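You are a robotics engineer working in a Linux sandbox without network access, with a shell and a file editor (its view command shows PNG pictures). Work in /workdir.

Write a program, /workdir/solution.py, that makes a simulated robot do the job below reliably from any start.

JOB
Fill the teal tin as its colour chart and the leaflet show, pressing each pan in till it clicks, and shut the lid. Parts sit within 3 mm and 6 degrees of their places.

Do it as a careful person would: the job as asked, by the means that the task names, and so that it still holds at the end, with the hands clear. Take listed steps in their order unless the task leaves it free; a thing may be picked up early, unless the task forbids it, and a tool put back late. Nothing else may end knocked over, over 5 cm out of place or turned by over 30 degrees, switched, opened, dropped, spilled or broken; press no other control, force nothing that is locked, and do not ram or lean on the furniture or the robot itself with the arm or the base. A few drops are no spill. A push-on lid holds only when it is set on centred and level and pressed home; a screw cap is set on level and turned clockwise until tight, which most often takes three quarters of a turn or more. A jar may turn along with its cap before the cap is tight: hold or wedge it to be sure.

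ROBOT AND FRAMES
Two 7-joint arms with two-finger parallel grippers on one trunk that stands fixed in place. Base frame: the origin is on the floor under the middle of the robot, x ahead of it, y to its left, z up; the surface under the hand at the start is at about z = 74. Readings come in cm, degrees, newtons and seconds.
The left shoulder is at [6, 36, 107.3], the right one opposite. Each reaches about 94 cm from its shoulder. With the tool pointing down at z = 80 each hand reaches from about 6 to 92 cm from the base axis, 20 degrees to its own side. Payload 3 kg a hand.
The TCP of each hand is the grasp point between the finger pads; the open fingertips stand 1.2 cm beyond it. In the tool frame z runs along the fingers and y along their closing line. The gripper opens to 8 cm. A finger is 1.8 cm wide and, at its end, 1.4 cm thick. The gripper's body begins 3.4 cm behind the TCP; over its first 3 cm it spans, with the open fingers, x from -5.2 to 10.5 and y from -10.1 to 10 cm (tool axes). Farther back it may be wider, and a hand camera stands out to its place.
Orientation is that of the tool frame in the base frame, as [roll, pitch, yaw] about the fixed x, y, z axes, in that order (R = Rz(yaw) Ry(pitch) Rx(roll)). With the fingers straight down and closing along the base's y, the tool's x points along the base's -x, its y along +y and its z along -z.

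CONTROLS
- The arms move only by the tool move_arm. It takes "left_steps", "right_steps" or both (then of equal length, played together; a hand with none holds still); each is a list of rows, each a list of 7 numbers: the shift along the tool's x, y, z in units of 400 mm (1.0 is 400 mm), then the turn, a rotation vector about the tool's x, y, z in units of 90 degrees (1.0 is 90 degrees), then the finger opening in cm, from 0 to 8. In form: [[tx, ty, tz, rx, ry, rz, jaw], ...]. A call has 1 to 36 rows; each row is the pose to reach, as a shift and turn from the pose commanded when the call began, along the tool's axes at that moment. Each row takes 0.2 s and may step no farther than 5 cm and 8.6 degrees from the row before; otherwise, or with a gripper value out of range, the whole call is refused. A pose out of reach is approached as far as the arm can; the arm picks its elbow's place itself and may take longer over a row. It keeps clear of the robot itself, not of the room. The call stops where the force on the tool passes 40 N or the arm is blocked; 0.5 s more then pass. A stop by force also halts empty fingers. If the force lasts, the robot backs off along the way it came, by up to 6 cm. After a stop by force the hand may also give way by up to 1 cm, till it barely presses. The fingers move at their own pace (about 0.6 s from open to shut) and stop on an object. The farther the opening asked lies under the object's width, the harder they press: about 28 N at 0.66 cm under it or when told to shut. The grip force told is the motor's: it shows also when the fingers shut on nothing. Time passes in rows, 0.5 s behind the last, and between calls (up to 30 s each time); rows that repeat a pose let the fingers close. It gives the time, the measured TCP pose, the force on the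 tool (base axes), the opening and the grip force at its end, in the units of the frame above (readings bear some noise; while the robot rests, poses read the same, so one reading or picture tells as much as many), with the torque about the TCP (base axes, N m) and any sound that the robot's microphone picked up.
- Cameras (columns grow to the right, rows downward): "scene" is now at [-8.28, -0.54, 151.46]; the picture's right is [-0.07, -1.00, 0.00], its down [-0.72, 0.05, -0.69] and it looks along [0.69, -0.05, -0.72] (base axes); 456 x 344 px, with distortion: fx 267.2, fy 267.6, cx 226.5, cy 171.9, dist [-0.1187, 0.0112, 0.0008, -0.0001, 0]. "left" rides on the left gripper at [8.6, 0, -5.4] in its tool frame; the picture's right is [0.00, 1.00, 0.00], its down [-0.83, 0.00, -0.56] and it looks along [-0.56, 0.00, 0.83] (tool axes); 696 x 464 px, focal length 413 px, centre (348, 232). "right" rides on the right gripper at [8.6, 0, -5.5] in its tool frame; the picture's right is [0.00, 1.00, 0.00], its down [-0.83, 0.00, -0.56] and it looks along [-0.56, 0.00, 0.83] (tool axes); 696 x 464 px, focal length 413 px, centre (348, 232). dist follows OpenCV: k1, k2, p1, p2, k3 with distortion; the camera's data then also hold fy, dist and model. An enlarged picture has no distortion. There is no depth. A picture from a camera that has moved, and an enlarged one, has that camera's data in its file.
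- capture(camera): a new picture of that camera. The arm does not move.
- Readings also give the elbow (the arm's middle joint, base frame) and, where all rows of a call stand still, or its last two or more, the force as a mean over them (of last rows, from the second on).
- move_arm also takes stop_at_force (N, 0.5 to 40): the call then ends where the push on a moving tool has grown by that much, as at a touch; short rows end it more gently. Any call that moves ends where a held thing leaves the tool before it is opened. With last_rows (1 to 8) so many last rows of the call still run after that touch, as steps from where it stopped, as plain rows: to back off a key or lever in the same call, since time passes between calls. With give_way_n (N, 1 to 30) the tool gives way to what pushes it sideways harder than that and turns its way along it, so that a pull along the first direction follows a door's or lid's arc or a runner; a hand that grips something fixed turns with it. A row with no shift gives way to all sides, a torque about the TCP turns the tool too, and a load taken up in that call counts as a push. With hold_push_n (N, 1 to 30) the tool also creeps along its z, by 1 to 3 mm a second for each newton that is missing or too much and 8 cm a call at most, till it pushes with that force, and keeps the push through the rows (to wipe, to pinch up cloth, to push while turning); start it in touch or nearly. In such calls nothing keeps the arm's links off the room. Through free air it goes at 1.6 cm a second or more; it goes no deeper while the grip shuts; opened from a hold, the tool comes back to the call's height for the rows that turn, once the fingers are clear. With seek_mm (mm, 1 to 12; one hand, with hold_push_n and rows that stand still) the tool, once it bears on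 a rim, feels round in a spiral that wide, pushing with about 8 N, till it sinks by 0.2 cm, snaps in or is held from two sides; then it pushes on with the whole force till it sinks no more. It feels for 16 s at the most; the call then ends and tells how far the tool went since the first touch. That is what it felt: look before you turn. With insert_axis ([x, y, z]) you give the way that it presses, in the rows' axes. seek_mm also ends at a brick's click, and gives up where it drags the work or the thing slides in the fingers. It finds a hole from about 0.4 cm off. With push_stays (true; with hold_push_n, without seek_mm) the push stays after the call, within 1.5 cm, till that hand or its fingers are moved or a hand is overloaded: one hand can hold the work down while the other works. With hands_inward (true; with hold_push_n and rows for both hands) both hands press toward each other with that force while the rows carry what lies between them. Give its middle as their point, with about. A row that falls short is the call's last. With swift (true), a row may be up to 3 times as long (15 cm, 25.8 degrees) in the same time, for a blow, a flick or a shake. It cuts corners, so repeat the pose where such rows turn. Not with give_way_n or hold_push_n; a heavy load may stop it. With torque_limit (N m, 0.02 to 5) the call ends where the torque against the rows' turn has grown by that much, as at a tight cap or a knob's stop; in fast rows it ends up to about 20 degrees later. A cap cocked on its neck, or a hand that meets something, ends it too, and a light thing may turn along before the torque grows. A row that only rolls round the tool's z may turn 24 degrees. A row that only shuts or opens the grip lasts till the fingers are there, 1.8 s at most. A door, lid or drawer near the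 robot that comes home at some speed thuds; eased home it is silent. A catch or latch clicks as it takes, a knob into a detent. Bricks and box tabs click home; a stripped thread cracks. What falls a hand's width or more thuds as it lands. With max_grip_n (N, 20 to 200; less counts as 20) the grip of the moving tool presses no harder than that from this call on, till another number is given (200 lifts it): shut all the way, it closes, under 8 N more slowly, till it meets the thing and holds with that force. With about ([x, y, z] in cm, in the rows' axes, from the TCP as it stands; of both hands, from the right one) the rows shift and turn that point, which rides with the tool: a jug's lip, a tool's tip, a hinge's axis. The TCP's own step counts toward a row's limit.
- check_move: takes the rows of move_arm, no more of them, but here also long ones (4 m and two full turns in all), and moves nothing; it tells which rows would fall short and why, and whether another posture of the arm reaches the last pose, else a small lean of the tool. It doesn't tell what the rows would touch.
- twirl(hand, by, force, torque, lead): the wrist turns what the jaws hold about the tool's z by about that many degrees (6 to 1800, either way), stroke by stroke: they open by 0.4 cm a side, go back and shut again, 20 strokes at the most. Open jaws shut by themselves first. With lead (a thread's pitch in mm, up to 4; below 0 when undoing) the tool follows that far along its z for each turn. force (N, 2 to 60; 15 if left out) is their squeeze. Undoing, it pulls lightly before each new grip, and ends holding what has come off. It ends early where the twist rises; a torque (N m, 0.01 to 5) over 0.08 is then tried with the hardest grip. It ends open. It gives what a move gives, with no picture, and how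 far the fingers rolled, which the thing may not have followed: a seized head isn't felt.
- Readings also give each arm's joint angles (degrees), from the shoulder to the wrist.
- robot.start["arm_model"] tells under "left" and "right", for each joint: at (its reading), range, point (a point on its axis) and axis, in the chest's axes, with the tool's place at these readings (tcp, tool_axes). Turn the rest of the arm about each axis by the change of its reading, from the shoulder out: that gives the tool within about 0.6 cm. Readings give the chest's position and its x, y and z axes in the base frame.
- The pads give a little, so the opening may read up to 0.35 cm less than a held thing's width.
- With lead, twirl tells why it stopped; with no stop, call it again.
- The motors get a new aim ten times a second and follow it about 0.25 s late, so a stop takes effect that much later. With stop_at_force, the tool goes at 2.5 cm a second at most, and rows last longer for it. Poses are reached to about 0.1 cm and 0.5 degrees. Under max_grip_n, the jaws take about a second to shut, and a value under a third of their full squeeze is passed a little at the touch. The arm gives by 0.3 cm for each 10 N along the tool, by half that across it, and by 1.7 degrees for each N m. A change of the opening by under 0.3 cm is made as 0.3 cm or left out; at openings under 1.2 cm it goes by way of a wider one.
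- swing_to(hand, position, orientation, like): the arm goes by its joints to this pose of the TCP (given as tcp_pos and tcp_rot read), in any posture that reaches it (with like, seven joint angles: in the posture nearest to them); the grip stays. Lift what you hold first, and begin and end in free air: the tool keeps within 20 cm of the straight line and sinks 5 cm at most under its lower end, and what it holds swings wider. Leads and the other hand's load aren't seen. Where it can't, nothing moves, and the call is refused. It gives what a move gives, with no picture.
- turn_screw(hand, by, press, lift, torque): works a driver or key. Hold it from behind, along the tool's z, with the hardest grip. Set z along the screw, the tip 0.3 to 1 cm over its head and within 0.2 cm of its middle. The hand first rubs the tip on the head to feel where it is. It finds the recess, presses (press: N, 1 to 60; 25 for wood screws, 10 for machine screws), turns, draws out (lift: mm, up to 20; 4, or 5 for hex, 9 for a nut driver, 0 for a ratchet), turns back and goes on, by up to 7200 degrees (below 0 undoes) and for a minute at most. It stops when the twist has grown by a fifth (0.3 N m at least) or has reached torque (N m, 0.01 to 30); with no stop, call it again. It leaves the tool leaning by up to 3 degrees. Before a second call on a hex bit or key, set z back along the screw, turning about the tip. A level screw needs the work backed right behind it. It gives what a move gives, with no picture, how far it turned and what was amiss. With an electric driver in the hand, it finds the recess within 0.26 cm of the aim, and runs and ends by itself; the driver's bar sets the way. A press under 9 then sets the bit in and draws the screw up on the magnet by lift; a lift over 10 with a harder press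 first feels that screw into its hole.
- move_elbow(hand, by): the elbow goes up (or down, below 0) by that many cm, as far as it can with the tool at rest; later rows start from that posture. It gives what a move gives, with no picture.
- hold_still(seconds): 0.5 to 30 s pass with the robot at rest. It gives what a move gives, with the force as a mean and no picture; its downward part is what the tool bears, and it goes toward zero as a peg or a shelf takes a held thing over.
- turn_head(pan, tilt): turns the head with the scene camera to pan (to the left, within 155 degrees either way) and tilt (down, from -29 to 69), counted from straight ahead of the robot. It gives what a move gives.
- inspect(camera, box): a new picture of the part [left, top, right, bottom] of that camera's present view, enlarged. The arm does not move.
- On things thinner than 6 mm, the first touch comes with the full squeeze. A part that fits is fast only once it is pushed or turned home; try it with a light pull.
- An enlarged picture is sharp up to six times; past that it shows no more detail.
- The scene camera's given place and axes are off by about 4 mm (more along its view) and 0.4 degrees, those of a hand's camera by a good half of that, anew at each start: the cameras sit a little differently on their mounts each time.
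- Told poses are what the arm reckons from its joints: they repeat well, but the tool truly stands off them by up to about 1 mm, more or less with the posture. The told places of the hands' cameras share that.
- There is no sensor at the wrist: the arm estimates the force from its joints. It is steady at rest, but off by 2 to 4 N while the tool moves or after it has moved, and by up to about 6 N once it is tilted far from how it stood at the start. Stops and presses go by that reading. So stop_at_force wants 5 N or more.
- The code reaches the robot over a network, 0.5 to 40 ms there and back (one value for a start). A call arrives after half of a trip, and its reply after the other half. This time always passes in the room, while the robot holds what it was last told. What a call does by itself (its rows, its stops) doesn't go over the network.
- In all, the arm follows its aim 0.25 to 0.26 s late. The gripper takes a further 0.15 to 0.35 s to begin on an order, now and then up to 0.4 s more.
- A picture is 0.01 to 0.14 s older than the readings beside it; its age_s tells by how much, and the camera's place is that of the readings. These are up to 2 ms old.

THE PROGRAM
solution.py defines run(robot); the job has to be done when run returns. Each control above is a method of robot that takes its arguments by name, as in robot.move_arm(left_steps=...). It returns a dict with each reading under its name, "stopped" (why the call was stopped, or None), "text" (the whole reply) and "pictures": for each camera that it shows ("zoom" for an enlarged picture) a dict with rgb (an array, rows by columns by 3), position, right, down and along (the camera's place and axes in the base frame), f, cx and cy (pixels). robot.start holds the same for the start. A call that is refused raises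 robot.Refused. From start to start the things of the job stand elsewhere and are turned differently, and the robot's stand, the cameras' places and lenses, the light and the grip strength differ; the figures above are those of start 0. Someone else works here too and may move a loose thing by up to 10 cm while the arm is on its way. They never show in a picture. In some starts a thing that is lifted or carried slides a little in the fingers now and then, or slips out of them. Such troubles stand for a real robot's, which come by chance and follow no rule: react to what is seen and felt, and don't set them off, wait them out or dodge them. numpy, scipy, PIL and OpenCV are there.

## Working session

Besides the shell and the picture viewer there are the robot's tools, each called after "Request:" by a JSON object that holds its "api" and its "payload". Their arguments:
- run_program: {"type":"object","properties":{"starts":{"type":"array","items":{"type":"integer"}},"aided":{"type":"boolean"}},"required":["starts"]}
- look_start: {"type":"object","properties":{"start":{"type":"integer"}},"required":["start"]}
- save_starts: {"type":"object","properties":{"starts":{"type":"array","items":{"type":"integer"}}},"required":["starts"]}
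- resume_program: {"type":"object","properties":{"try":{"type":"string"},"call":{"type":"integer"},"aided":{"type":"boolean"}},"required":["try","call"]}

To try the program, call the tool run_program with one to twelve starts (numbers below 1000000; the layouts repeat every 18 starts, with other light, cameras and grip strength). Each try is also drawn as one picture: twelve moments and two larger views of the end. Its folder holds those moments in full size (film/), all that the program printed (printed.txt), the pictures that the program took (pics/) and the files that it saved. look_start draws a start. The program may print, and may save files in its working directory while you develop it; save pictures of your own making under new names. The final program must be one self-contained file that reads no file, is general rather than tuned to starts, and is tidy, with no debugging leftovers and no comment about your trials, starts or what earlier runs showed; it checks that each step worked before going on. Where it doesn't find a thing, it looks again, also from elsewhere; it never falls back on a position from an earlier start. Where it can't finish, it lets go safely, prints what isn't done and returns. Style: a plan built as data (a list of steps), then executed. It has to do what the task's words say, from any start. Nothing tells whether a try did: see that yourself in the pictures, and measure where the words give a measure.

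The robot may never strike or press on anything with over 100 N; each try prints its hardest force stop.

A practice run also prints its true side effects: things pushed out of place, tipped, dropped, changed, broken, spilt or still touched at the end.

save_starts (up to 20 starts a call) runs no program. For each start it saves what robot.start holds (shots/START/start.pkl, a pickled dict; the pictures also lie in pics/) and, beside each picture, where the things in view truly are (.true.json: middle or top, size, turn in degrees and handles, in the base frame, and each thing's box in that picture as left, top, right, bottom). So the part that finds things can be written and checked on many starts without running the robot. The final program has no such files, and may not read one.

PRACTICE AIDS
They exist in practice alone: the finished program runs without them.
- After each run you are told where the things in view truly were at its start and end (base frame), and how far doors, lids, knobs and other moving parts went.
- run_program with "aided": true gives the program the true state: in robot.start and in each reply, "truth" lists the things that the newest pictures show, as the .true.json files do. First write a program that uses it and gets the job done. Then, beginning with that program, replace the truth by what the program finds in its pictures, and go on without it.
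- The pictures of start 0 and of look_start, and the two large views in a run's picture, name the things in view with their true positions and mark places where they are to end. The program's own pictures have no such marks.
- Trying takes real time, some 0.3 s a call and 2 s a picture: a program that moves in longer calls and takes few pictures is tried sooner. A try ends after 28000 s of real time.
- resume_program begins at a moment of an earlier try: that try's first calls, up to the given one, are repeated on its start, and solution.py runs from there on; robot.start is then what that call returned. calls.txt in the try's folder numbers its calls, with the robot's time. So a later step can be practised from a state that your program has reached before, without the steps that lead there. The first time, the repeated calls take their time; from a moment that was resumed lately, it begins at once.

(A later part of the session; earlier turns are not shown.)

```bash
cd /workdir; cat src/35_things.py src/40_finding.py
```

```text
# ---------------------------------------------------------------- the things of the job

def outline(half, corner, step=0.15):
    """Points round a level rectangle with round corners, and their outward normals."""
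    points, normals = [], []
    for quarter in range(4):
        R = rot("z", 90 * quarter)
        a, b = np.roll(half[:2], quarter) - corner
        straight, bent = round(2 * b / step), int(corner * math.pi / 2 / step)
        for y in (np.arange(straight) + 0.5) / max(straight, 1) * 2 * b - b:
            points.append(R @ (a + corner, y, 0))
            normals.append(R[:, 0])
        for angle in (np.arange(bent) + 0.5) / max(bent, 1) * 90:
            normals.append(R @ rot("z", angle)[:, 0])
            points.append(R @ (a, b, 0) + corner * normals[-1])
    return np.array(points), np.array(normals)


class Kind:
    """A kind of white part: an upright prism with round corners; x is its short way, z points to its paint.

    `grip` is the tool's pose on it for setting it into the tin, the fingertips halfway down its sides.
    """

    def __init__(self, name, size, corner, bevels, rim=0.0):
        self.name, self.half, self.corner, self.bevels, self.rim = name, np.array(size) / 2, corner, bevels, rim
        self.grip = Pose((0, 0, TIP), tool(90))
        self.round, self.foot = corner >= self.half[0], -self.half[2] * UP
        self.points, self.normals = outline(self.half, corner)
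        self.hull = np.concatenate([self.points + s * self.half[2] * UP for s in (-1, 1)])
        self.box = Boxes([(0, 0, 0)], [np.eye(3)], [self.half])

    def edges(self, pose, view):
        eye, n, height = pose.inv()(view.eye), self.normals, self.half[2]
        along, edges = np.cross(UP, n), Edges()
        for end, bevel in zip((UP, -UP), self.bevels):
            points = self.points + height * end
            side_on, end_on = ((eye - points) * n).sum(1, keepdims=True), eye @ end - height
            touch = unit(np.where((side_on > 0) & (end_on > 0), n + end, abs(end_on) * n + abs(side_on) * end))
            ring = Edges(points + bevel * (touch - n - end), along, -touch, 0.6 * (end_on > 0))
            edges += ring[(side_on[:, 0] > 0) | (end_on > 0)]
        if self.rim and eye[2] > height + 0.2 * np.linalg.norm(eye):
            edges += Edges(self.points + height * UP - self.rim * n, along, n, 1)
        for signs in itertools.product((-1, 1), (-1, 1), (0,)):
            middle = (self.half - self.corner) * signs
            way = (eye - middle) * (1, 1, 0)
            angle = math.degrees(math.acos(min(1.0, self.corner / max(np.linalg.norm(way), 1e-6))))
            for normal in (rot("z", turn) @ unit(way) for turn in (-angle, angle)):
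                if (normal * signs >= 0).all() and np.linalg.norm(way) > 0.2 * np.linalg.norm(eye):
                    edge = middle + self.corner * normal
                    edges += Edges.line(edge - height * UP, edge + height * UP, normal, signed=0, trim=0.2)
        return edges


class Brush:
    """The brush; z runs from its butt to its tip."""

    FERRULE = 4.27
    PROFILE = ((-8.5, 0.32), (-8.25, 0.48), (FERRULE, 0.48), (4.75, 0.48), (6.67, 0.28), (7.22, 0.31), (8.5, 0.04))
    SIGNED = (0.6, 0.6, 0.0, 0.0, 0.6, 0.6)
    name, round, rim = "brush", True, 0.0
    half, foot = np.array([0.48, 0.48, 8.5]), np.zeros(3)
    box = Boxes([(0, 0, 0)], [np.eye(3)], [half])
    grip = Pose((TIP - 0.3, 0, 0), rot("y", -90))
    hull = np.array([rot("z", a) @ (r, 0, z) for z, r in PROFILE for a in range(0, 360, 45)])

    def edges(self, pose, view):
        eye, edges = pose.inv()(view.eye), Edges()
        facing, distance = heading(eye), max(np.linalg.norm(eye[:2]), 1.0)
        for (a, ra), (b, rb), signed in zip(self.PROFILE, self.PROFILE[1:], self.SIGNED):
            angle = math.degrees(math.acos(np.clip((ra + (rb - ra) / (b - a) * (eye[2] - a)) / distance, -1, 1)))
            for normal in (rot("z", facing + turn)[:, 0] for turn in (-angle, angle)):
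                edges += Edges.line(a * UP + ra * normal, b * UP + rb * normal, normal, signed, step=0.25, trim=0.08)
        normals = np.array([rot("z", facing + turn)[:, 0] for turn in np.linspace(-55, 55, 16)])
        for index, brighter in ((0, -UP), (2, UP), (4, -UP)):
            z, radius = self.PROFILE[index]
            if index or eye[2] > z:
                edges += Edges(z * UP + radius * normals, np.cross(UP, normals), [brighter] * len(normals), 0.8)
        return edges


BRUSH = Brush()
PAN = Kind("pan", (2.2, 3.4, 1.6), 0.13, (0.0, 0.04), rim=0.123)
ROUND = Kind("round pan", (2.99, 2.99, 1.6), 1.495, (0.0, 0.04), rim=0.123)
ERASER = Kind("eraser", (2.8, 3.4, 1.6), 0.2, (0.2, 0.2))
KINDS = (PAN, ROUND, ERASER)
FLIP = turned(rot("x", 180))


class Part:
    """A part as last seen; `colour` is that of its paint, once seen, and `tried` lists the holds tried on it."""

    def __init__(self, kind, pose, colour=None):
        self.kind, self.pose, self.colour, self.tried = kind, pose, colour, []

    def boxes(self):
        return self.kind.box.at(self.pose)


def rectangle(x, y, half_x, half_y, z=0.0):
    return np.array([(x + a * half_x, y + b * half_y, z) for a, b in ((-1, -1), (1, -1), (1, 1), (-1, 1))])


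class Well:
    """A place in the tin for a kind of part; `swatch` is where the chart in the lid shows its colour."""

    PLAY = 0.05

    def __init__(self, name, kind, x, y, swatch=None):
        self.name, self.kind, self.swatch = name, kind, swatch
        self.colour, self.filled = None, False
        self.seat, self.let_go = Pose((x, y, 0.3)), (0.25, 1.1)
        self.mouth = self.paint = Edges()
        if kind is BRUSH:
            self.seat, self.let_go = Pose((x, y, 0.7), rot("y", 90) @ rot("z", 180)), (0.3, 1.15)
        elif kind.round:
            radius = (kind.half[0] + self.PLAY) / math.cos(math.radians(15))
            self.mouth = Edges.ring(np.array([(x, y, 0) + radius * rot("z", a)[:, 0] for a in range(15, 360, 30)]), True)
        else:
            self.mouth = Edges.ring(rectangle(x, y, *(kind.half[:2] + self.PLAY)), True)
        if kind is PAN:
            self.paint = Edges.ring(self.seat(rectangle(0, 0, *(kind.half[:2] - kind.rim), kind.half[2])), True)

    def miss(self, pose):
        """How far a part at this pose (in the tin's frame) lies beside its seat, and by what angle it is turned."""
        turn = angle_between(pose.R[:, 2], self.seat.R[:, 2])
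        spin = 0.0 if self.kind.round else abs(wrap(pose.yaw, 180))
        return np.linalg.norm((pose.p - self.seat.p)[:2]), max(turn, spin)

    def catches(self, pose):
        """Whether a part at this pose (in the tin's frame) lies in this well or on its rim."""
        distance, turn = self.miss(pose)
        return distance < 0.6 and turn < 20

    def seats(self, pose, pressed=False):
        """Whether it lies in this well; a pan stands a little proud till it is pressed."""
        distance, turn = self.miss(pose)
        proud = 0.15 if pressed else 0.36 if self.kind.rim else 0.22
        return distance < 0.27 and turn < 4.5 and pose.p[2] - self.seat.p[2] < proud


class Tin:
    """The tin. Its frame lies in the middle of the tray's top: x along the rows, y toward the hinge."""

    HALF = np.array([11.3, 7.0])
    TRAY = 0.8
    RIM = 0.42
    WALL = 0.14
    HINGE = np.array([0.0, 7.0, 0.4])
    LID_DEPTH = 1.25
    AJAR = 7.0
    CHART_DEPTH = 1.1
    CHART_LANE = 0.4
    SWATCH_HALF = (1.1, 1.6)
    CRADLES = Boxes.spans(*((x - 0.25, x + 0.25, -0.9, 0.9, 0, 0.8) for x in (-8.9, -3.2, 3.2, 8.9)))
    DECK = Boxes.spans((-HALF[0], HALF[0], -HALF[1], HALF[1], -TRAY, -0.03))
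    round = False

    def __init__(self):
        self.pose, self.angle = None, 125.0
        self.rows = [[Well(f"{row} row, pan {i + 1}", PAN, 2.7 * i - 9.2, y, swatch=(2.7 * i - 9.2, on_lid))
                      for i in range(6)] for row, y, on_lid in (("back", 3.5, -2.1), ("front", -3.5, 2.9))]
        self.extras = [Well("eraser", ERASER, 8.5, -3.5), Well("round pan", ROUND, 8.5, 3.5)]
        self.cradle = Well("brush", BRUSH, 0.0, 0.0)
        self.wells = [*self.rows[0], *self.rows[1], *self.extras, self.cradle]
        x, y = self.HALF
        self.sides = [(-x, x, -y, self.WALL - y), (-x, x, y - self.WALL, y), (-x, self.WALL - x, -y, y),
                      (x - self.WALL, x, -y, y)]

    def mouths(self, eye):
        edges = sum((well.mouth for well in self.wells if not well.filled), Edges())
        return edges[~self.contents().grown(0.08).hide(eye, edges.points)]

    def paints(self):
        return sum((well.paint for well in self.wells if well.filled), Edges())

    def marks(self, pose, view):
        """The edges to steer by: those of the empty wells, and once all are filled those of the paint."""
        return self.mouths(pose.inv()(view.eye)) or self.paints()

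    def edges(self, pose, view):
        eye, corners, edges = pose.inv()(view.eye), rectangle(0, 0, *(self.HALF - self.WALL)), Edges()
        for a, b in zip(corners, np.roll(corners, -1, 0)):
            inward = unit(np.cross(UP, b - a))
            height = UP * self.RIM * ((eye - a) @ inward < 0)
            edges += Edges.line(a + height, b + height, inward, step=0.25, trim=1.5)
        edges = edges[~self.contents().grown(0.08).hide(eye, edges.points)] + self.mouths(eye) + self.paints()
        return edges[~self.lid_boxes(Pose()).grown(0.08).hide(eye, edges.points)]

    def lid(self, pose, angle=None):
        """The lid's frame: as the tin's when shut, but at the height of the hinge."""
        swung = rot("x", -(self.angle if angle is None else angle))
        return pose @ Pose(self.HINGE, swung) @ Pose(-self.HINGE * (1, 1, 0))

    def lid_boxes(self, pose, angle=None):
        x, y = self.HALF
        top = (-x, x, -y, y, self.CHART_DEPTH, self.LID_DEPTH)
        clasp = (-2.2, 2.2, -y - 0.35, -y, -0.4, 0.4)
        return Boxes.spans(top, clasp, *((*side, 0, self.LID_DEPTH) for side in self.sides)).at(self.lid(pose, angle))

    def covers(self, point):
        return (abs(self.pose.inv()(point)[:2]) < self.HALF).all()

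    def contents(self):
        return Boxes.union([self.CRADLES, *(w.kind.box.at(w.seat) for w in self.wells if w.filled)])

    def base_boxes(self, pose):
        x, y = self.HALF
        tray = Boxes.spans((-x, x, -y, y, -self.TRAY, 0), *((*side, 0, self.RIM) for side in self.sides))
        return (tray + self.contents()).at(pose)

    def boxes(self):
        return self.base_boxes(self.pose) + self.lid_boxes(self.pose)


BOARD_HALF = np.array([12.0, 10.0])
BOARD_HEIGHT = 0.6
BOARD_EDGES = Edges.ring(rectangle(0, 0, *BOARD_HALF), False, signed=0, step=0.5, trim=1.5)
BRUSH_RESTS = Boxes.spans(*((x - 0.4, x + 0.4, -1.0, 1.0, -1.6, 0.1) for x in (-3.2, 3.2)))
BEYOND_TABLE = Boxes.spans((-60, 100, 67, 120, 0, 100), (-60, 100, -120, -67, 0, 100))
PAN_WHITE = 0.89  # of the white of the chart's paper
LEAFLET_SIZE = (42.0, 29.7)
LEAFLET_LEAN = rot("y", 30)


# ---------------------------------------------------------------- finding things in pictures

def flatten(views, middle, radius, cell):
    """The pictures laid on a level plane, later ones on top; cells that none of them shows are NaN."""
    steps = np.arange(-round(radius / cell), round(radius / cell) + 1) * cell
    points = middle + np.stack(np.meshgrid(steps, steps, [0.0], indexing="ij"), -1)[:, :, 0]
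    colours = np.full(points.shape, np.nan, np.float32)
    for view in views:
        seen = view.frames(points, 1.0)
        blur = 0.8 if cell * view.scale(middle) < 3 else 1.6
        colours[seen] = view.pixels(view.project(points), blur)[seen]
    return colours


def whiteness(colours, cell):
    white = np.log(colours.min(2) + 8)
    return np.nan_to_num(white - np.nanmedian(white))


def paperiness(colours, cell):
    return np.clip(whiteness(colours, cell) / 0.35, -1, 1)


def relief(colours, cell):
    white = whiteness(colours, cell)
    return np.clip((white - cv2.GaussianBlur(white, (0, 0), 1.0 / cell)) / 0.12, -1, 1) * ~np.isnan(colours[..., 0])


def woodiness(colours, cell):
    warmth = np.log((colours[..., 0] + 8) / (colours[..., 2] + 8))
    return np.nan_to_num(np.clip((warmth - np.nanpercentile(warmth, 30)) / 0.6, 0, 1), nan=0.5)


def search(views, feature, high, low, middle, radius, yaws, cell, count):
    """The level poses round `middle` where the feature is highest at the points `high` and lowest at `low`."""
    probes = np.concatenate([high, low])
    weights = np.r_[np.full(len(high), 1 / len(high)), np.full(len(low), -1 / len(low))]
    pad, half = math.ceil(np.linalg.norm(probes[:, :2], axis=1).max() / cell), round(radius / cell)
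    maps = {z: feature(flatten(views, middle + z * UP, (half + pad) * cell, cell), cell) for z in set(probes[:, 2])}
    size, peaks = 2 * half + 1, []
    for yaw in yaws:
        corners = np.rint(probes @ rot("z", yaw).T / cell).astype(int) + pad
        score = np.zeros((size, size), np.float32)
        for (i, j, _), z, weight in zip(corners, probes[:, 2], weights):
            score += np.float32(weight) * maps[z][i:i + size, j:j + size]
        for _ in range(min(count, 3)):
            i, j = np.unravel_index(score.argmax(), score.shape)
            peaks.append((float(score[i, j]), level(*(middle + np.array([i - half, j - half, 0]) * cell), yaw)))
            cv2.circle(score, (int(j), int(i)), 8, -9.0, -1)
    best = []
    for score, pose in sorted(peaks, key=lambda peak: -peak[0]):
        if len(best) < count and all(pose.gap(p)[0] > 6 * cell or pose.gap(p)[1] > 20 for _, p in best):
            best.append((score, pose))
    return best


def round_rectangle(half, step):
    return outline(np.array(half), 0.0, step)[0]


def find_boards(views, middle):
    """The two wooden boards, as poses of their tops."""
    high = np.concatenate([round_rectangle(BOARD_HALF - inset, 3.0) for inset in (0.8, 3.5)])
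    low = np.concatenate([round_rectangle(BOARD_HALF + outset, 3.0) for outset in (0.8, 2.5)])
    boards = []
    for score, pose in search(views, woodiness, high, low, middle, 65, range(-90, 90, 4), 0.6, 40):
        if score > 0.4 and len(boards) < 2 and all(pose.gap(other)[0] > 19 for other in boards):
            boards.append(fit_edges(BOARD_EDGES, pose, views[-2:], (1.2, 0.6), (1, 1, 0.01, 0.01, 0.01, 4)).pose)
    return boards


def find_table_edge(views, boards):
    """A pose on the table's wooden front edge, its x pointing across the top."""
    middle = np.mean([b.p for b in boards], 0) - BOARD_HEIGHT * UP
    wood, top = (np.array([(x, y, 0) for x in xs for y in range(-40, 41, 4)]) for xs in ((-2, -0.9), (0.9, 2.5)))
    (score, pose), = search(views, woodiness, wood, top, middle - (30, 0, 0), 16, range(-30, 31, 2), 0.6, 1)
    return pose if score > 0.35 else Pose(middle - (BOARD_HALF[0] + 2, 0, 0))


def find_leaflet(views, middle):
    """The pose of the leaflet's foot, its x pointing backward, or None."""
    half, height = LEAFLET_SIZE[0] / 2, LEAFLET_SIZE[1]

    def probes(beyond, drawn):
        foot = [(y, -beyond) for y in np.linspace(1 - half, half - 1, 6)]
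        flanks = [(side * (half + beyond), h) for side in (-1, 1) for h in (2, 5, 8, 11.5)]
        drawings = [(y + dy, drawn) for y in (5.1, -5.1, -15.3) for dy in (-2.5, 2.5)]
        return np.array([(0, y, h) for y, h in foot + flanks + drawings]) @ LEAFLET_LEAN.T

    sheet = Edges.ring(rectangle(0, 0, height / 2, half), False, signed=0.5, step=0.7, trim=0.5)
    sheet = sheet.at(Pose(LEAFLET_LEAN @ (0, 0, height / 2), LEAFLET_LEAN @ rot("y", -90)))
    guesses = search(views, paperiness, probes(-0.6, 11.5), probes(1.3, 8), middle, 25, range(-45, 46, 3), 0.6, 12)
    slack = (3, 3, 0.2, 0.1, 1.0, 6)
    best = max((fit_edges(sheet, pose, views[-1:], (3.0, 1.5, 0.7, 0.3), slack) for _, pose in guesses),
               key=lambda fit: fit.score * fit.seen)
    return best.pose if best.score > 0.45 else None


def find_tin(tin, views, middle, radius):
    """The best fit of the open tin round a point."""
    low = np.array([well.seat((0, y, 0)) * (1, 1, 0) for well in tin.wells[:-1] for y in (-1, 0, 1)])
    low = np.concatenate([low, round_rectangle(Tin.HALF + 0.25, 2.0)])
    lanes = [(x, y, 0) for x in np.arange(-10.0, 10.1, 2.0) for y in (-6.0, -1.2, 1.2, 6.0)]
    walls = [(x, y, 0) for x in (*np.arange(-7.85, 3.0, 2.7), 6.2, 10.5) for y in (-4.5, -2.5, 2.5, 4.5)]
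    guesses = search(views, relief, np.array(lanes + walls), low, middle, radius, range(0, 360, 3), 0.25, 5)
    slack = (1, 1, 0.5, 0.1, 0.1, 5)
    return max((fit_edges(tin, pose, views, (0.7, 0.3, 0.12), slack) for _, pose in guesses),
               key=lambda fit: fit.score * min(1.0, fit.seen / 300))
```

```bash
cd /workdir; cat src/42_parts.py src/44_brush_chart.py src/50_arm.py
```

```text
def patches(view, ground, dark):
    """Four-sided or round regions of a part's size that are darker (or whiter) than all round them.

    Each is given as the way to its middle, its two half sides (as tangents) and whether it is round.
    """
    white = view.smooth(0.7).min(2)
    found = []
    for threshold in np.geomspace(white.max(), max(0.15 * white.max(), 1.0), 26)[1:]:
        _, labels, stats, middles = cv2.connectedComponentsWithStats(np.uint8((white < threshold) == dark), connectivity=4)
        for label in np.nonzero(stats[1:, 4] > 60)[0] + 1:
            left, top, width, height, area = stats[label]
            depth = ground.cast(view.eye, view.eye + view.rays(middles[label]))[0] - 1.5
            cut = min(left, top, *(view.size - (left + width, top + height))) < 2
            if cut or not 1.2 < area * (depth / view.f[0]) ** 2 < 20 or area < 0.3 * width * height:
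                continue
            mask = np.uint8(labels[top:top + height, left:left + width] == label)
            border = cv2.findContours(mask, cv2.RETR_EXTERNAL, cv2.CHAIN_APPROX_NONE)[0][0]
            hull = cv2.convexHull(border)
            if area > 0.92 * cv2.contourArea(hull):
                corners = hull[:, 0] + (left + 0.5, top + 0.5)
                found.append(patch_shape(view, corners + 0.5 * unit(corners - middles[label])))
    groups = []
    for patch in found:
        same = [g for g in groups if patch.like(g[-1])]
        same[0].append(patch) if same else groups.append([patch])
    return [group[len(group) // 2] for group in sorted(groups, key=len, reverse=True) if len(group) > 1]


class Patch(namedtuple("Patch", "sight sides round")):
    def like(self, other):
        size, other_size = (math.sqrt(abs(np.linalg.det(p.sides))) for p in (self, other))
        return np.linalg.norm(self.sight[:, 2] - other.sight[:, 2]) < 0.2 * size and abs(size / other_size - 1) < 0.12

    def poses(self, eye, half):
        """The poses of a face of this half size that would look so; its z points out of the face."""
        for quarter in range(2):
            shape = self.sides @ rot("z", 90 * quarter)[:2, :2] / half
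            _, scales, axes = np.linalg.svd(shape)
            for lean in (-1, 1):
                face = np.vstack([shape / scales[0], lean * math.sqrt(1 - (scales[1] / scales[0]) ** 2) * axes[1]]).T
                yield Pose(eye + self.sight[:, 2] / scales[0], self.sight @ np.column_stack([*face, np.cross(*face)]))
            if self.round:
                return


def patch_shape(view, hull):
    rays = view.rays(hull)
    ahead = rays.mean(0)
    for _ in range(2):
        sight = turn_onto(-UP, ahead) @ rot("x", 180)
        xy = rays @ sight
        xy = np.float32(100 * xy[:, :2] / xy[:, 2:])
        m = cv2.moments(xy)
        ahead = sight @ (m["m10"] / m["m00"], m["m01"] / m["m00"], 100)
    stretch = np.linalg.cholesky(np.array([[m["mu20"], m["mu11"]], [m["mu11"], m["mu02"]]]) / m["m00"])
    even = np.linalg.solve(stretch, xy.T).T
    radius = np.linalg.norm(even, axis=1)
    _, size, angle = cv2.minAreaRect(np.float32(even))
    is_round = radius.max() < 2.17
    sides = stretch @ rot("z", angle)[:2, :2] @ np.diag([1, -1]) * (2 if is_round else math.sqrt(3)) / 100
    return Patch(sight, sides, is_round)


def faces(kind, dark):
    """The faces of a kind of part that show paint (dark) or are white, with their half sizes."""
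    x, y, z = kind.half
    if dark:
        return [(Pose((0, 0, z)), kind.half[:2] - kind.rim)] if kind.rim else []
    flat = [(Pose((0, 0, -z), rot("x", 180)), kind.half[:2])]
    if kind.round:
        return flat
    spins = [Pose(R=rot("z", turn)) for turn in ((0, 180) if kind.rim else (0,))]
    return flat + [(face @ spin, half) for spin in spins for face, half in
                   ((Pose((x, 0, 0), rot("y", 90)), (z, y)), (Pose((0, y, 0), rot("x", -90)), (x, z)))]


def lowest(kind, pose):
    return pose(kind.hull)[:, 2].min()


def squared(pose, half=1.0):
    """The pose turned so that the face is level onto which a box of these proportions would topple."""
    axis = pose.R[:, (abs(pose.R[2]) / half).argmax()]
    return Pose(pose.p, turn_onto(axis * np.sign(axis[2]), UP) @ pose.R)


def top_up(kind, pose):
    """The eraser is alike on both faces: the upper one counts as its top."""
    return pose @ FLIP if kind is ERASER and pose.R[2, 2] < 0 else pose


def at_rest(kind, pose, floor):
    """How a part let go in this pose comes to lie on a floor of that height."""
    pose = top_up(kind, squared(pose, kind.half))
    return pose.shifted(UP * (floor - lowest(kind, pose)))


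def fit_part(kind, pose, views, reaches=(0.3, 0.15, 0.05)):
    """Fits a part that lies about there: flat, unless the pictures speak for a slant."""
    free = fit_edges(kind, pose, views, reaches, (1.0, 1.0, 0.4, 20, 20, 20))
    slant = free.pose.gap(squared(free.pose))[1]
    fit = free._replace(score=free.score - 0.03 - 0.1 * (slant > 35))
    if slant < 22:
        flat = fit_edges(kind, squared(free.pose), views, reaches, (1.0, 1.0, 0.4, 0.02, 0.02, 20))
        fit = max(fit, flat, key=lambda f: f.score)
    return fit._replace(pose=top_up(kind, fit.pose))


def fit_in_well(kind, seat, view):
    """Fits a part that lies in its seat, on the rim beside it, or tipped in with one side still on the rim."""
    starts = [seat.shifted(0.1 * UP)]
    for side in (rot("z", seat.yaw + turn)[:, 0] for turn in range(0, 360, 45)):
        starts += [seat.shifted(0.1 * UP + 0.3 * side), seat.shifted(0.5 * UP + 0.3 * side)]
        starts += [Pose(seat.p + 0.3 * UP + 0.1 * side, rot(np.cross(side, UP), 11) @ seat.R)] * (kind is not BRUSH)
    fits = []
    for start in starts:
        fits.append(fit_edges(kind, start, [view], (0.3, 0.12, 0.05), (0.3, 0.3, 0.3, 6, 6, 6)))
        if fits[0].score > 0.93:
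            break
    return max(fits, key=lambda fit: fit.score)


def paint_colour(kind, pose, view):
    """The colour of a pan's top against the white of the rim beside it, or None where it does not show."""
    top = kind.half[2] * UP
    if not kind.rim or angle_between(pose.R[:, 2], view.eye - pose(top)) > 68:
        return None
    paint, rim = (pose(kind.points - inset * kind.normals + top) for inset in (0.45, kind.rim / 2))
    seen = view.sees(paint) & view.sees(rim)
    if seen.mean() < 0.4:
        return None
    return np.median(view.colours(paint[seen], 0.5) / np.maximum(view.colours(rim[seen], 0.5), 1.0), 0)


def find_parts(view, ground, known, missing):
    """The parts that a picture shows on the boxes `ground`, but for those in the boxes `known`.

    White faces look much alike, so they are only taken for a kind that is missing.
    """
    parts = []
    for dark, kinds in ((True, KINDS), (False, missing)):
        for patch in patches(view, ground, dark):
            way = patch.sight[:, 2]
            spot = view.eye + way * ground.cast(view.eye, view.eye + way)[0]
            if Boxes.union([known, view.hidden, *(part.boxes() for part in parts)]).grown(0.1).hide(view.eye, spot)[0]:
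                continue
            floor = ground.top(spot + way * 0.8 / way[2] + 3 * UP)[0]
            tries = []
            for kind in (kind for kind in kinds if kind.round == patch.round):
                for face, half in faces(kind, dark):
                    for pose in (face_pose @ face.inv() for face_pose in patch.poses(view.eye, np.array(half))):
                        slide = (floor - lowest(kind, pose)) / way[2]
                        if abs(slide) < 1.5 + 0.1 * np.linalg.norm(spot - view.eye):
                            fit = fit_part(kind, pose.shifted(slide * way), [view])
                            if view.frames(fit.pose(kind.hull), -8).all() and fit.seen > 60:
                                tries.append((fit.score, Part(kind, fit.pose)))
            score, best = max(tries, key=lambda pair: pair[0], default=(0, None))
            if score > 0.7:
                parts.append(best)
    return parts


def tip_contrast(pose, view):
    """How much the tip of a brush at this pose stands out from what lies on both sides; mere shade counts less."""
    axis = pose(np.outer(np.arange(4.7, 7.8, 0.2), UP))
    aside = 0.8 * unit(np.cross(pose.R[:, 2], view.eye - pose.p))
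    on, *beside = (np.log(view.colours(axis + side * aside) + 8) @ (np.eye(3) - 0.25) for side in (0, -1, 1))
    return np.median(np.linalg.norm(beside - on, axis=2).min(0) * view.sees(axis))


def find_brush(view, ground):
    """The brush, found by its long red handle, or None; its tip has to show, or it might be taken end for end."""
    colours = np.log(view.smooth(1.0) + 8)
    redness, tries = colours[..., 0] - colours[..., 1], []
    for threshold in np.median(redness) + np.array([0.45, 0.65]):
        _, labels, stats, _ = cv2.connectedComponentsWithStats(np.uint8(redness > threshold))
        for label in np.nonzero(stats[1:, 4] > 300)[0] + 1:
            pixels = np.argwhere(labels == label)[:, ::-1] + 0.5
            floor = ground.top(view.on_level(pixels.mean(0), ground.top(view.eye)[0] + 1.5) + 3 * UP)[0]
            for height, sense in itertools.product((0.5, 1.6), (-1, 1)):
                points = view.on_level(pixels, floor + height)
                axis = sense * np.linalg.eigh(np.cov(points.T))[1][:, 2]
                ends = np.percentile((points - points.mean(0)) @ axis, (0.3, 99.7))
                pose = Pose(points.mean(0) + axis * (ends[1] - BRUSH.FERRULE), turn_onto(UP, axis))
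                if 8.0 < np.ptp(ends) < 14.5:
                    fit = fit_part(BRUSH, pose, [view], (0.5, 0.2, 0.08))
                    contrast = tip_contrast(fit.pose, view)
                    if fit.score > 0.7 and contrast > 0.11:
                        tries.append((fit.score + contrast, Part(BRUSH, fit.pose)))
    return max(tries, key=lambda pair: pair[0], default=(0, None))[1]


def chart_colours(tin, view, angle):
    """For each well whose swatch the picture shows: that swatch's colour against the white of a pan."""
    lid, colours = tin.lid(tin.pose, angle), {}
    paint = np.array([(x, y, Tin.CHART_DEPTH - 0.02) for x in (-0.5, 0, 0.5) for y in (-0.9, -0.3, 0.3, 0.9)])
    in_the_way = tin.lid_boxes(tin.pose, angle)
    for well in tin.rows[0] + tin.rows[1]:
        points = lid(paint + (*well.swatch, 0))
        paper = lid(paint * (1, 0.2, 1) + (well.swatch[0], Tin.CHART_LANE, 0))
        both = np.concatenate([points, paper])
        if (view.sees(both) & ~in_the_way.hide(view.eye, both)).all():
            white = np.median(view.colours(paper), 0) * PAN_WHITE
            colours[well] = np.median(view.colours(points), 0) / np.maximum(white, 1.0)
    return colours


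def lid_angle(tin, view):
    """How far the lid stands open, from where the swatches lie; None if they do not show."""
    swatches = np.array([well.swatch for well in tin.rows[0] + tin.rows[1]])
    points = np.array([(x, y, Tin.CHART_DEPTH) for x in np.arange(-10.3, 6.5, 0.15) for y in np.arange(-4.3, 5.1, 0.2)])
    paper = (abs(points[:, None, :2] - swatches) > Tin.SWATCH_HALF).any(2).all(1)
    likeness = {}
    for angle in range(80, 171):
        lid = tin.lid(tin.pose, angle)
        seen = view.frames(lid(points))
        if seen.mean() > 0.6 and lid.inv()(view.eye)[2] < -3:
            white = np.log(view.colours(lid(points[seen])).min(1) + 8)
            likeness[angle] = np.corrcoef(white, paper[seen])[0, 1]
    best = max(likeness, key=likeness.get, default=None)
    return best if best and likeness[best] > 0.4 else None


def colour_gap(a, b):
    lab = cv2.cvtColor(np.float32([[a, b]]).clip(0, 1.1) / 1.1, cv2.COLOR_RGB2Lab)[0]
    return float(np.linalg.norm(lab[0] - lab[1]))


# ---------------------------------------------------------------- the arms

EASY_POSTURE = [0.0, -30.0, 0.0, 150.0, 0.0, 60.0, 0.0]


class Trouble(Exception):
    """Something did not go as meant; the step is taken up again from what is then seen."""


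class Arm:
    """One arm: its reach, its moves and its camera."""

    def __init__(self, robot, side):
        self.robot, self.side = robot, side
        self.read(robot.start)
        self.jaw = WIDE
        self.lens = LENS.p
        self.frame = View(robot.start["pictures"][side])
        model = robot.start["arm_model"][side]
        chest = Pose(robot.start["chest position"], np.transpose(robot.start["chest axes"]))
        joints, last_axis = chest(model["point"]), chest.R @ model["axis"][6]
        self.shoulder = joints[1]
        self.span = np.linalg.norm(joints[3] - joints[1]) + np.linalg.norm(joints[4] - joints[3])
        self.length = (chest(model["tcp"]) - joints[5]) @ self.pose.R[:, 2]
        self.offset = np.linalg.norm(np.cross(joints[6] - joints[5], last_axis))
        self.twist_range = np.ptp(model["range"][6]) / 2
        self.twist_middle = 0.0
        sense = -np.sign(last_axis @ self.pose.R[:, 2])
        self.twist_middle = self.posture(self.pose)[1] + sense * (np.mean(model["range"][6]) - model["at"][6])
        self.outward = np.sign(self.shoulder[1])
        self.rest = Pose(self.shoulder + (32, 4 * self.outward, 0), DOWN)

    @property
    def twisted(self):
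        """Whether the upper arm has rolled over, which takes the joints near their ends."""
        return abs(self.joints[2]) > 90

    @property
    def parked(self):
        return self.pose.gap(self.rest)[0] < 2.0 and not self.twisted

    def read(self, reply):
        self.reply = reply
        angles = reply[self.side + "_tcp_rot"]
        self.pose = Pose(reply[self.side + "_tcp_pos"], Rotation.from_euler("xyz", angles, degrees=True).as_matrix())
        self.opening, self.joints = reply[self.side + "_opening"], reply[self.side + "_joint angles"]
        self.lift = reply[self.side + "_contact_force"][2]

    # --- what it can do

    def posture(self, pose):
        """Where the wrist stands for a tool pose, and how far the last joint is off its middle."""
        inward = unit(pose.inv()(self.shoulder) * (1, 1, 0))
        return pose(self.offset * inward - self.length * UP), wrap(heading(inward) - self.twist_middle)

    def reaches(self, pose, spare=0.0):
        """Whether the wrist is neither too far out nor twisted too far, and clear of the trunk and the resting hand."""
        wrist, twist = self.posture(pose)
        way = wrist - self.shoulder
        stretch, fold, apart = (np.linalg.norm(v, axis=-1) for v in (
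            way, np.maximum(way, (-np.inf, -np.inf, 0)), pose.p[..., :2] - self.rest.p[:2] * (1, -1)))
        clear = (fold > 28 + spare) & (apart > 20 + spare)
        return clear & (stretch < self.span - 1.2 - spare) & (abs(twist) < self.twist_range - 12 - 3 * spare)

    def body(self):
        """The room that the hand and the wrist now take."""
        return (PALM + fingers(self.opening)).at(self.pose) + WRIST.at(Pose(self.posture(self.pose)[0], self.pose.R))

    def headroom(self, poses, obstacles):
        """The gap that the palm and the wrist keep at each pose of a stack."""
        return np.minimum(PALM.clearances(poses, obstacles),
                          WRIST.clearances(Pose(self.posture(poses)[0], poses.R), obstacles))

    def room(self, poses, jaw, obstacles, spare=0.5):
        """For each pose of a stack the gap that the hand keeps, up to 1 cm; below zero where it won't do."""
        room, fit = np.full(len(poses.p), -1.0), self.reaches(poses, spare)
        poses, half = poses[fit], np.outer(np.broadcast_to(jaw, len(fit))[fit], (0, 0.5, 0))
        tips = (finger.clearances(poses.along(side * half), obstacles, 1.0) for side, finger in FINGERS.items())
        room[fit] = np.minimum(self.headroom(poses, obstacles) - 0.5, np.minimum(*tips))
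        return room

    def between(self, a, b, step=4.0, turn=7.5):
        """Poses from a on to b, turning the way round that the wrist allows."""
        lean_a, lean_b = (turn_onto(-UP, p.R[:, 2]) for p in (a, b))
        yaw_a, yaw_b = (heading(-(lean.T @ p.R)[:, 0]) for lean, p in ((lean_a, a), (lean_b, b)))
        by_wrist = self.posture(b)[1] - self.posture(a)[1]
        sweep = by_wrist + wrap(yaw_b - yaw_a - by_wrist)
        lean_a, lean_b = rotvec(lean_a), rotvec(lean_b)
        turning = abs(sweep) + np.linalg.norm(lean_b - lean_a)
        count = max(1, math.ceil(np.linalg.norm(b.p - a.p) / step), math.ceil(turning / turn))
        return [Pose(a.p + s * (b.p - a.p), from_rotvec(lean_a + s * (lean_b - lean_a)) @ tool(yaw_a + s * sweep))
                for s in np.arange(1, count + 1) / count]

    def route(self, goal, obstacles, riding):
        """The lowest free way to the goal, as corner poses; `riding` are the boxes of the fingers and their load."""
        def gap(poses):
            return min(self.headroom(poses, obstacles).min(), riding.clearances(poses, obstacles).min())

        start = self.pose
        at_ends = gap(Pose.stack([start, goal])) - 0.05
        for margin, rise, slanting in itertools.product((0.9, 0.5, 0.2), (0, 2, 4.5, 8, 12, 17, 23), (False, True)):
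            top = max(start.p[2], goal.p[2]) if rise == 0 else min(start.p[2], goal.p[2]) + rise
            a, b = (p.shifted((p.R[:, 2] / p.R[2, 2] if slanting else UP) * max(0.0, top - p.p[2])) for p in (start, goal))
            middle = self.between(a, b, step=np.linalg.norm(b.p - a.p) / 1.9 + 1e-3, turn=1e3)[0]
            detours = [[], [Pose(a.p, b.R)], [Pose(b.p, a.R)]]
            detours += [[middle.shifted(by)] for by in ((-9, 0, 0), (0, 9, 0), (0, -9, 0), (-18, 0, 0))]
            for detour in detours:
                corners = [start, a, *detour, b, goal]
                poses = Pose.stack([p for leg in zip(corners, corners[1:]) for p in self.between(*leg, step=1.5)])
                at_start = np.linalg.norm(poses.p - start.p, axis=1) < 2
                if (self.reaches(poses, -0.8) | at_start).all() and gap(poses) >= min(margin, at_ends):
                    return corners[1:]
        raise Trouble(f"the {self.side} hand finds no free way")

    # --- moving

    def order(self, control, **arguments):
        """Calls a control that moves the arm; tells why it was stopped, if it was."""
        try:
            self.read(control(**arguments))
        except self.robot.Refused as refusal:
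            raise Trouble(f"a move of the {self.side} hand was refused: {refusal}") from refusal
        return self.reply["stopped"]

    def play(self, poses, **options):
        """Sends poses, given in the tool's present frame, as the rows of one call."""
        rows = [[float(x) for x in (*(p.p / 40), *(rotvec(p.R) / 90), self.jaw)] for p in poses]
        return self.order(self.robot.move_arm, **{self.side + "_steps": rows}, **options)

    def follow(self, poses, **options):
        """Runs through poses in free air and comes to rest at the last."""
        poses, here = poses + poses[-1:], self.pose
        for first in range(0, len(poses), 20):
            rows = poses[first:first + 20]
            if self.play([here.inv() @ p for p in rows], **options):
                raise Trouble(f"the {self.side} hand was {self.reply['stopped'].split(';')[0]}")
            here = rows[-1]

    def move(self, goal, step=4.0, **options):
        """Straight to a pose."""
        self.follow(self.between(self.pose, goal, step), **options)
        self.arrive(goal)

    def arrive(self, goal):
        if self.pose.gap(goal)[0] > 0.45 or self.pose.gap(goal)[1] > 2.5:
            raise Trouble(f"the {self.side} hand does not get to its place")

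    def travel(self, goal, obstacles, load, jaw):
        """To a pose round all obstacles; an empty hand may set its fingers on the way."""
        jaw = self.jaw if jaw is None else jaw
        poses, here = [], self.pose
        for corner in self.route(goal, obstacles, fingers(self.opening) + (load if len(load) else fingers(jaw))):
            if max(here.gap(corner)) > 0.05:
                poses += poses[-1:] + self.between(here, corner, 3.0 if len(load) else 4.5)
                here = corner
        self.jaw = jaw
        for first in range(0, max(len(poses), 1), 16):
            leg = poses[first:first + 16] or [goal]
            self.follow(self.between(self.pose, leg[0], 4.8, 8.2) + leg[1:])
            self.lift_elbow()
        self.arrive(goal)

    def lift_elbow(self):
        """Left to itself the elbow wanders aside, toward the walls and the ends of the joints."""
        if abs(np.sin(np.radians(self.joints[1:3])).prod()) > 0.2:
            with suppress(Trouble):
                self.order(self.robot.move_elbow, hand=self.side, by=20)

    def lay_by(self):
        """A pose high over the hand's present way, from which the arm can swing to its rest."""
        way = self.outward * min(0.0, self.outward * heading(self.pose.p - self.shoulder))
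        return Pose(self.shoulder + 56 * rot("z", way)[:, 0], tool(way))

    def swing_to_rest(self):
        angles = Rotation.from_matrix(self.rest.R).as_euler("xyz", degrees=True)
        self.order(self.robot.swing_to, hand=self.side, position=self.rest.p.tolist(), orientation=angles.tolist(),
                   like=EASY_POSTURE)
        self.arrive(self.rest)

    def nudge(self, shift, step=0.3, **options):
        """Shifts the commanded pose by a vector in base axes; tells whether the move was stopped."""
        count = max(1, math.ceil(np.linalg.norm(shift) / step))
        shares = np.minimum(np.arange(1, count + 3) / count, 1)
        return self.play([Pose(s * (shift @ self.pose.R)) for s in shares], **options)

    def trim(self, point, goal, within):
        """Brings a point of the tool over a goal by plain shifts, which the play in the wrist does not upset."""
        for _ in range(4):
            off = (goal - self.pose(point)) * (1, 1, 0)
            if np.linalg.norm(off) < within:
                return
            self.nudge(off)

    def grip(self, jaw):
        self.jaw = float(np.clip(jaw, 0, WIDE))
        for _ in range(3):
            before = self.opening
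            self.play([Pose()] * 3)
            if abs(self.opening - self.jaw) < 0.2 or abs(self.opening - before) < 0.05:
                return
            if self.jaw == 0 and self.reply[self.side + "_grip_force"] > 15:
                return

    def heard(self, *sounds):
        lines = [line for line in self.reply["text"].splitlines() if line.startswith("heard")]
        return any(sound in line for line in lines for sound in sounds)

    # --- looking

    def see(self, point=None, width=None, box=None):
        """A picture from the hand's camera: all of its view, a box of it, or `width` cm round a point."""
        if point is not None:
            self.frame.camera = self.pose @ LENS
            box = self.frame.box(point, width)
        box = box or [0.0, 0.0, *map(float, self.frame.size)]
        view = View(self.robot.inspect(camera=self.side, box=box)["pictures"]["zoom"])
        view.tool = Pose(self.pose.p, view.camera.R @ LENS.R.T)
        view.camera = Pose(view.tool(self.lens), view.camera.R)
        view.hidden = fingers(self.opening).grown(0.08).at(view.tool)
        return view

    def find_lens(self):
        """Measures where the camera truly sits, from how it sees the fingers."""
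        self.grip(WIDE)
        edges = finger_edges(self.opening)
        views = [self.see(self.pose((0.5, side * (self.opening / 2 + 0.6), 0.3)), 4.6) for side in (-1, 1)]
        for view in views:
            view.camera, view.hidden = Pose(self.lens, LENS.R), Boxes()
        tries = [fit_edges(edges, Pose(start), views, (0.35, 0.15, 0.06), (0.3,) * 3 + (0.01,) * 3)
                 for start in itertools.product((-0.2, 0.2), repeat=3)]
        best = max(tries, key=lambda fit: fit.score)
        if best.score > 0.5:
            self.lens = self.lens - best.pose.p
        return best.score > 0.5
```

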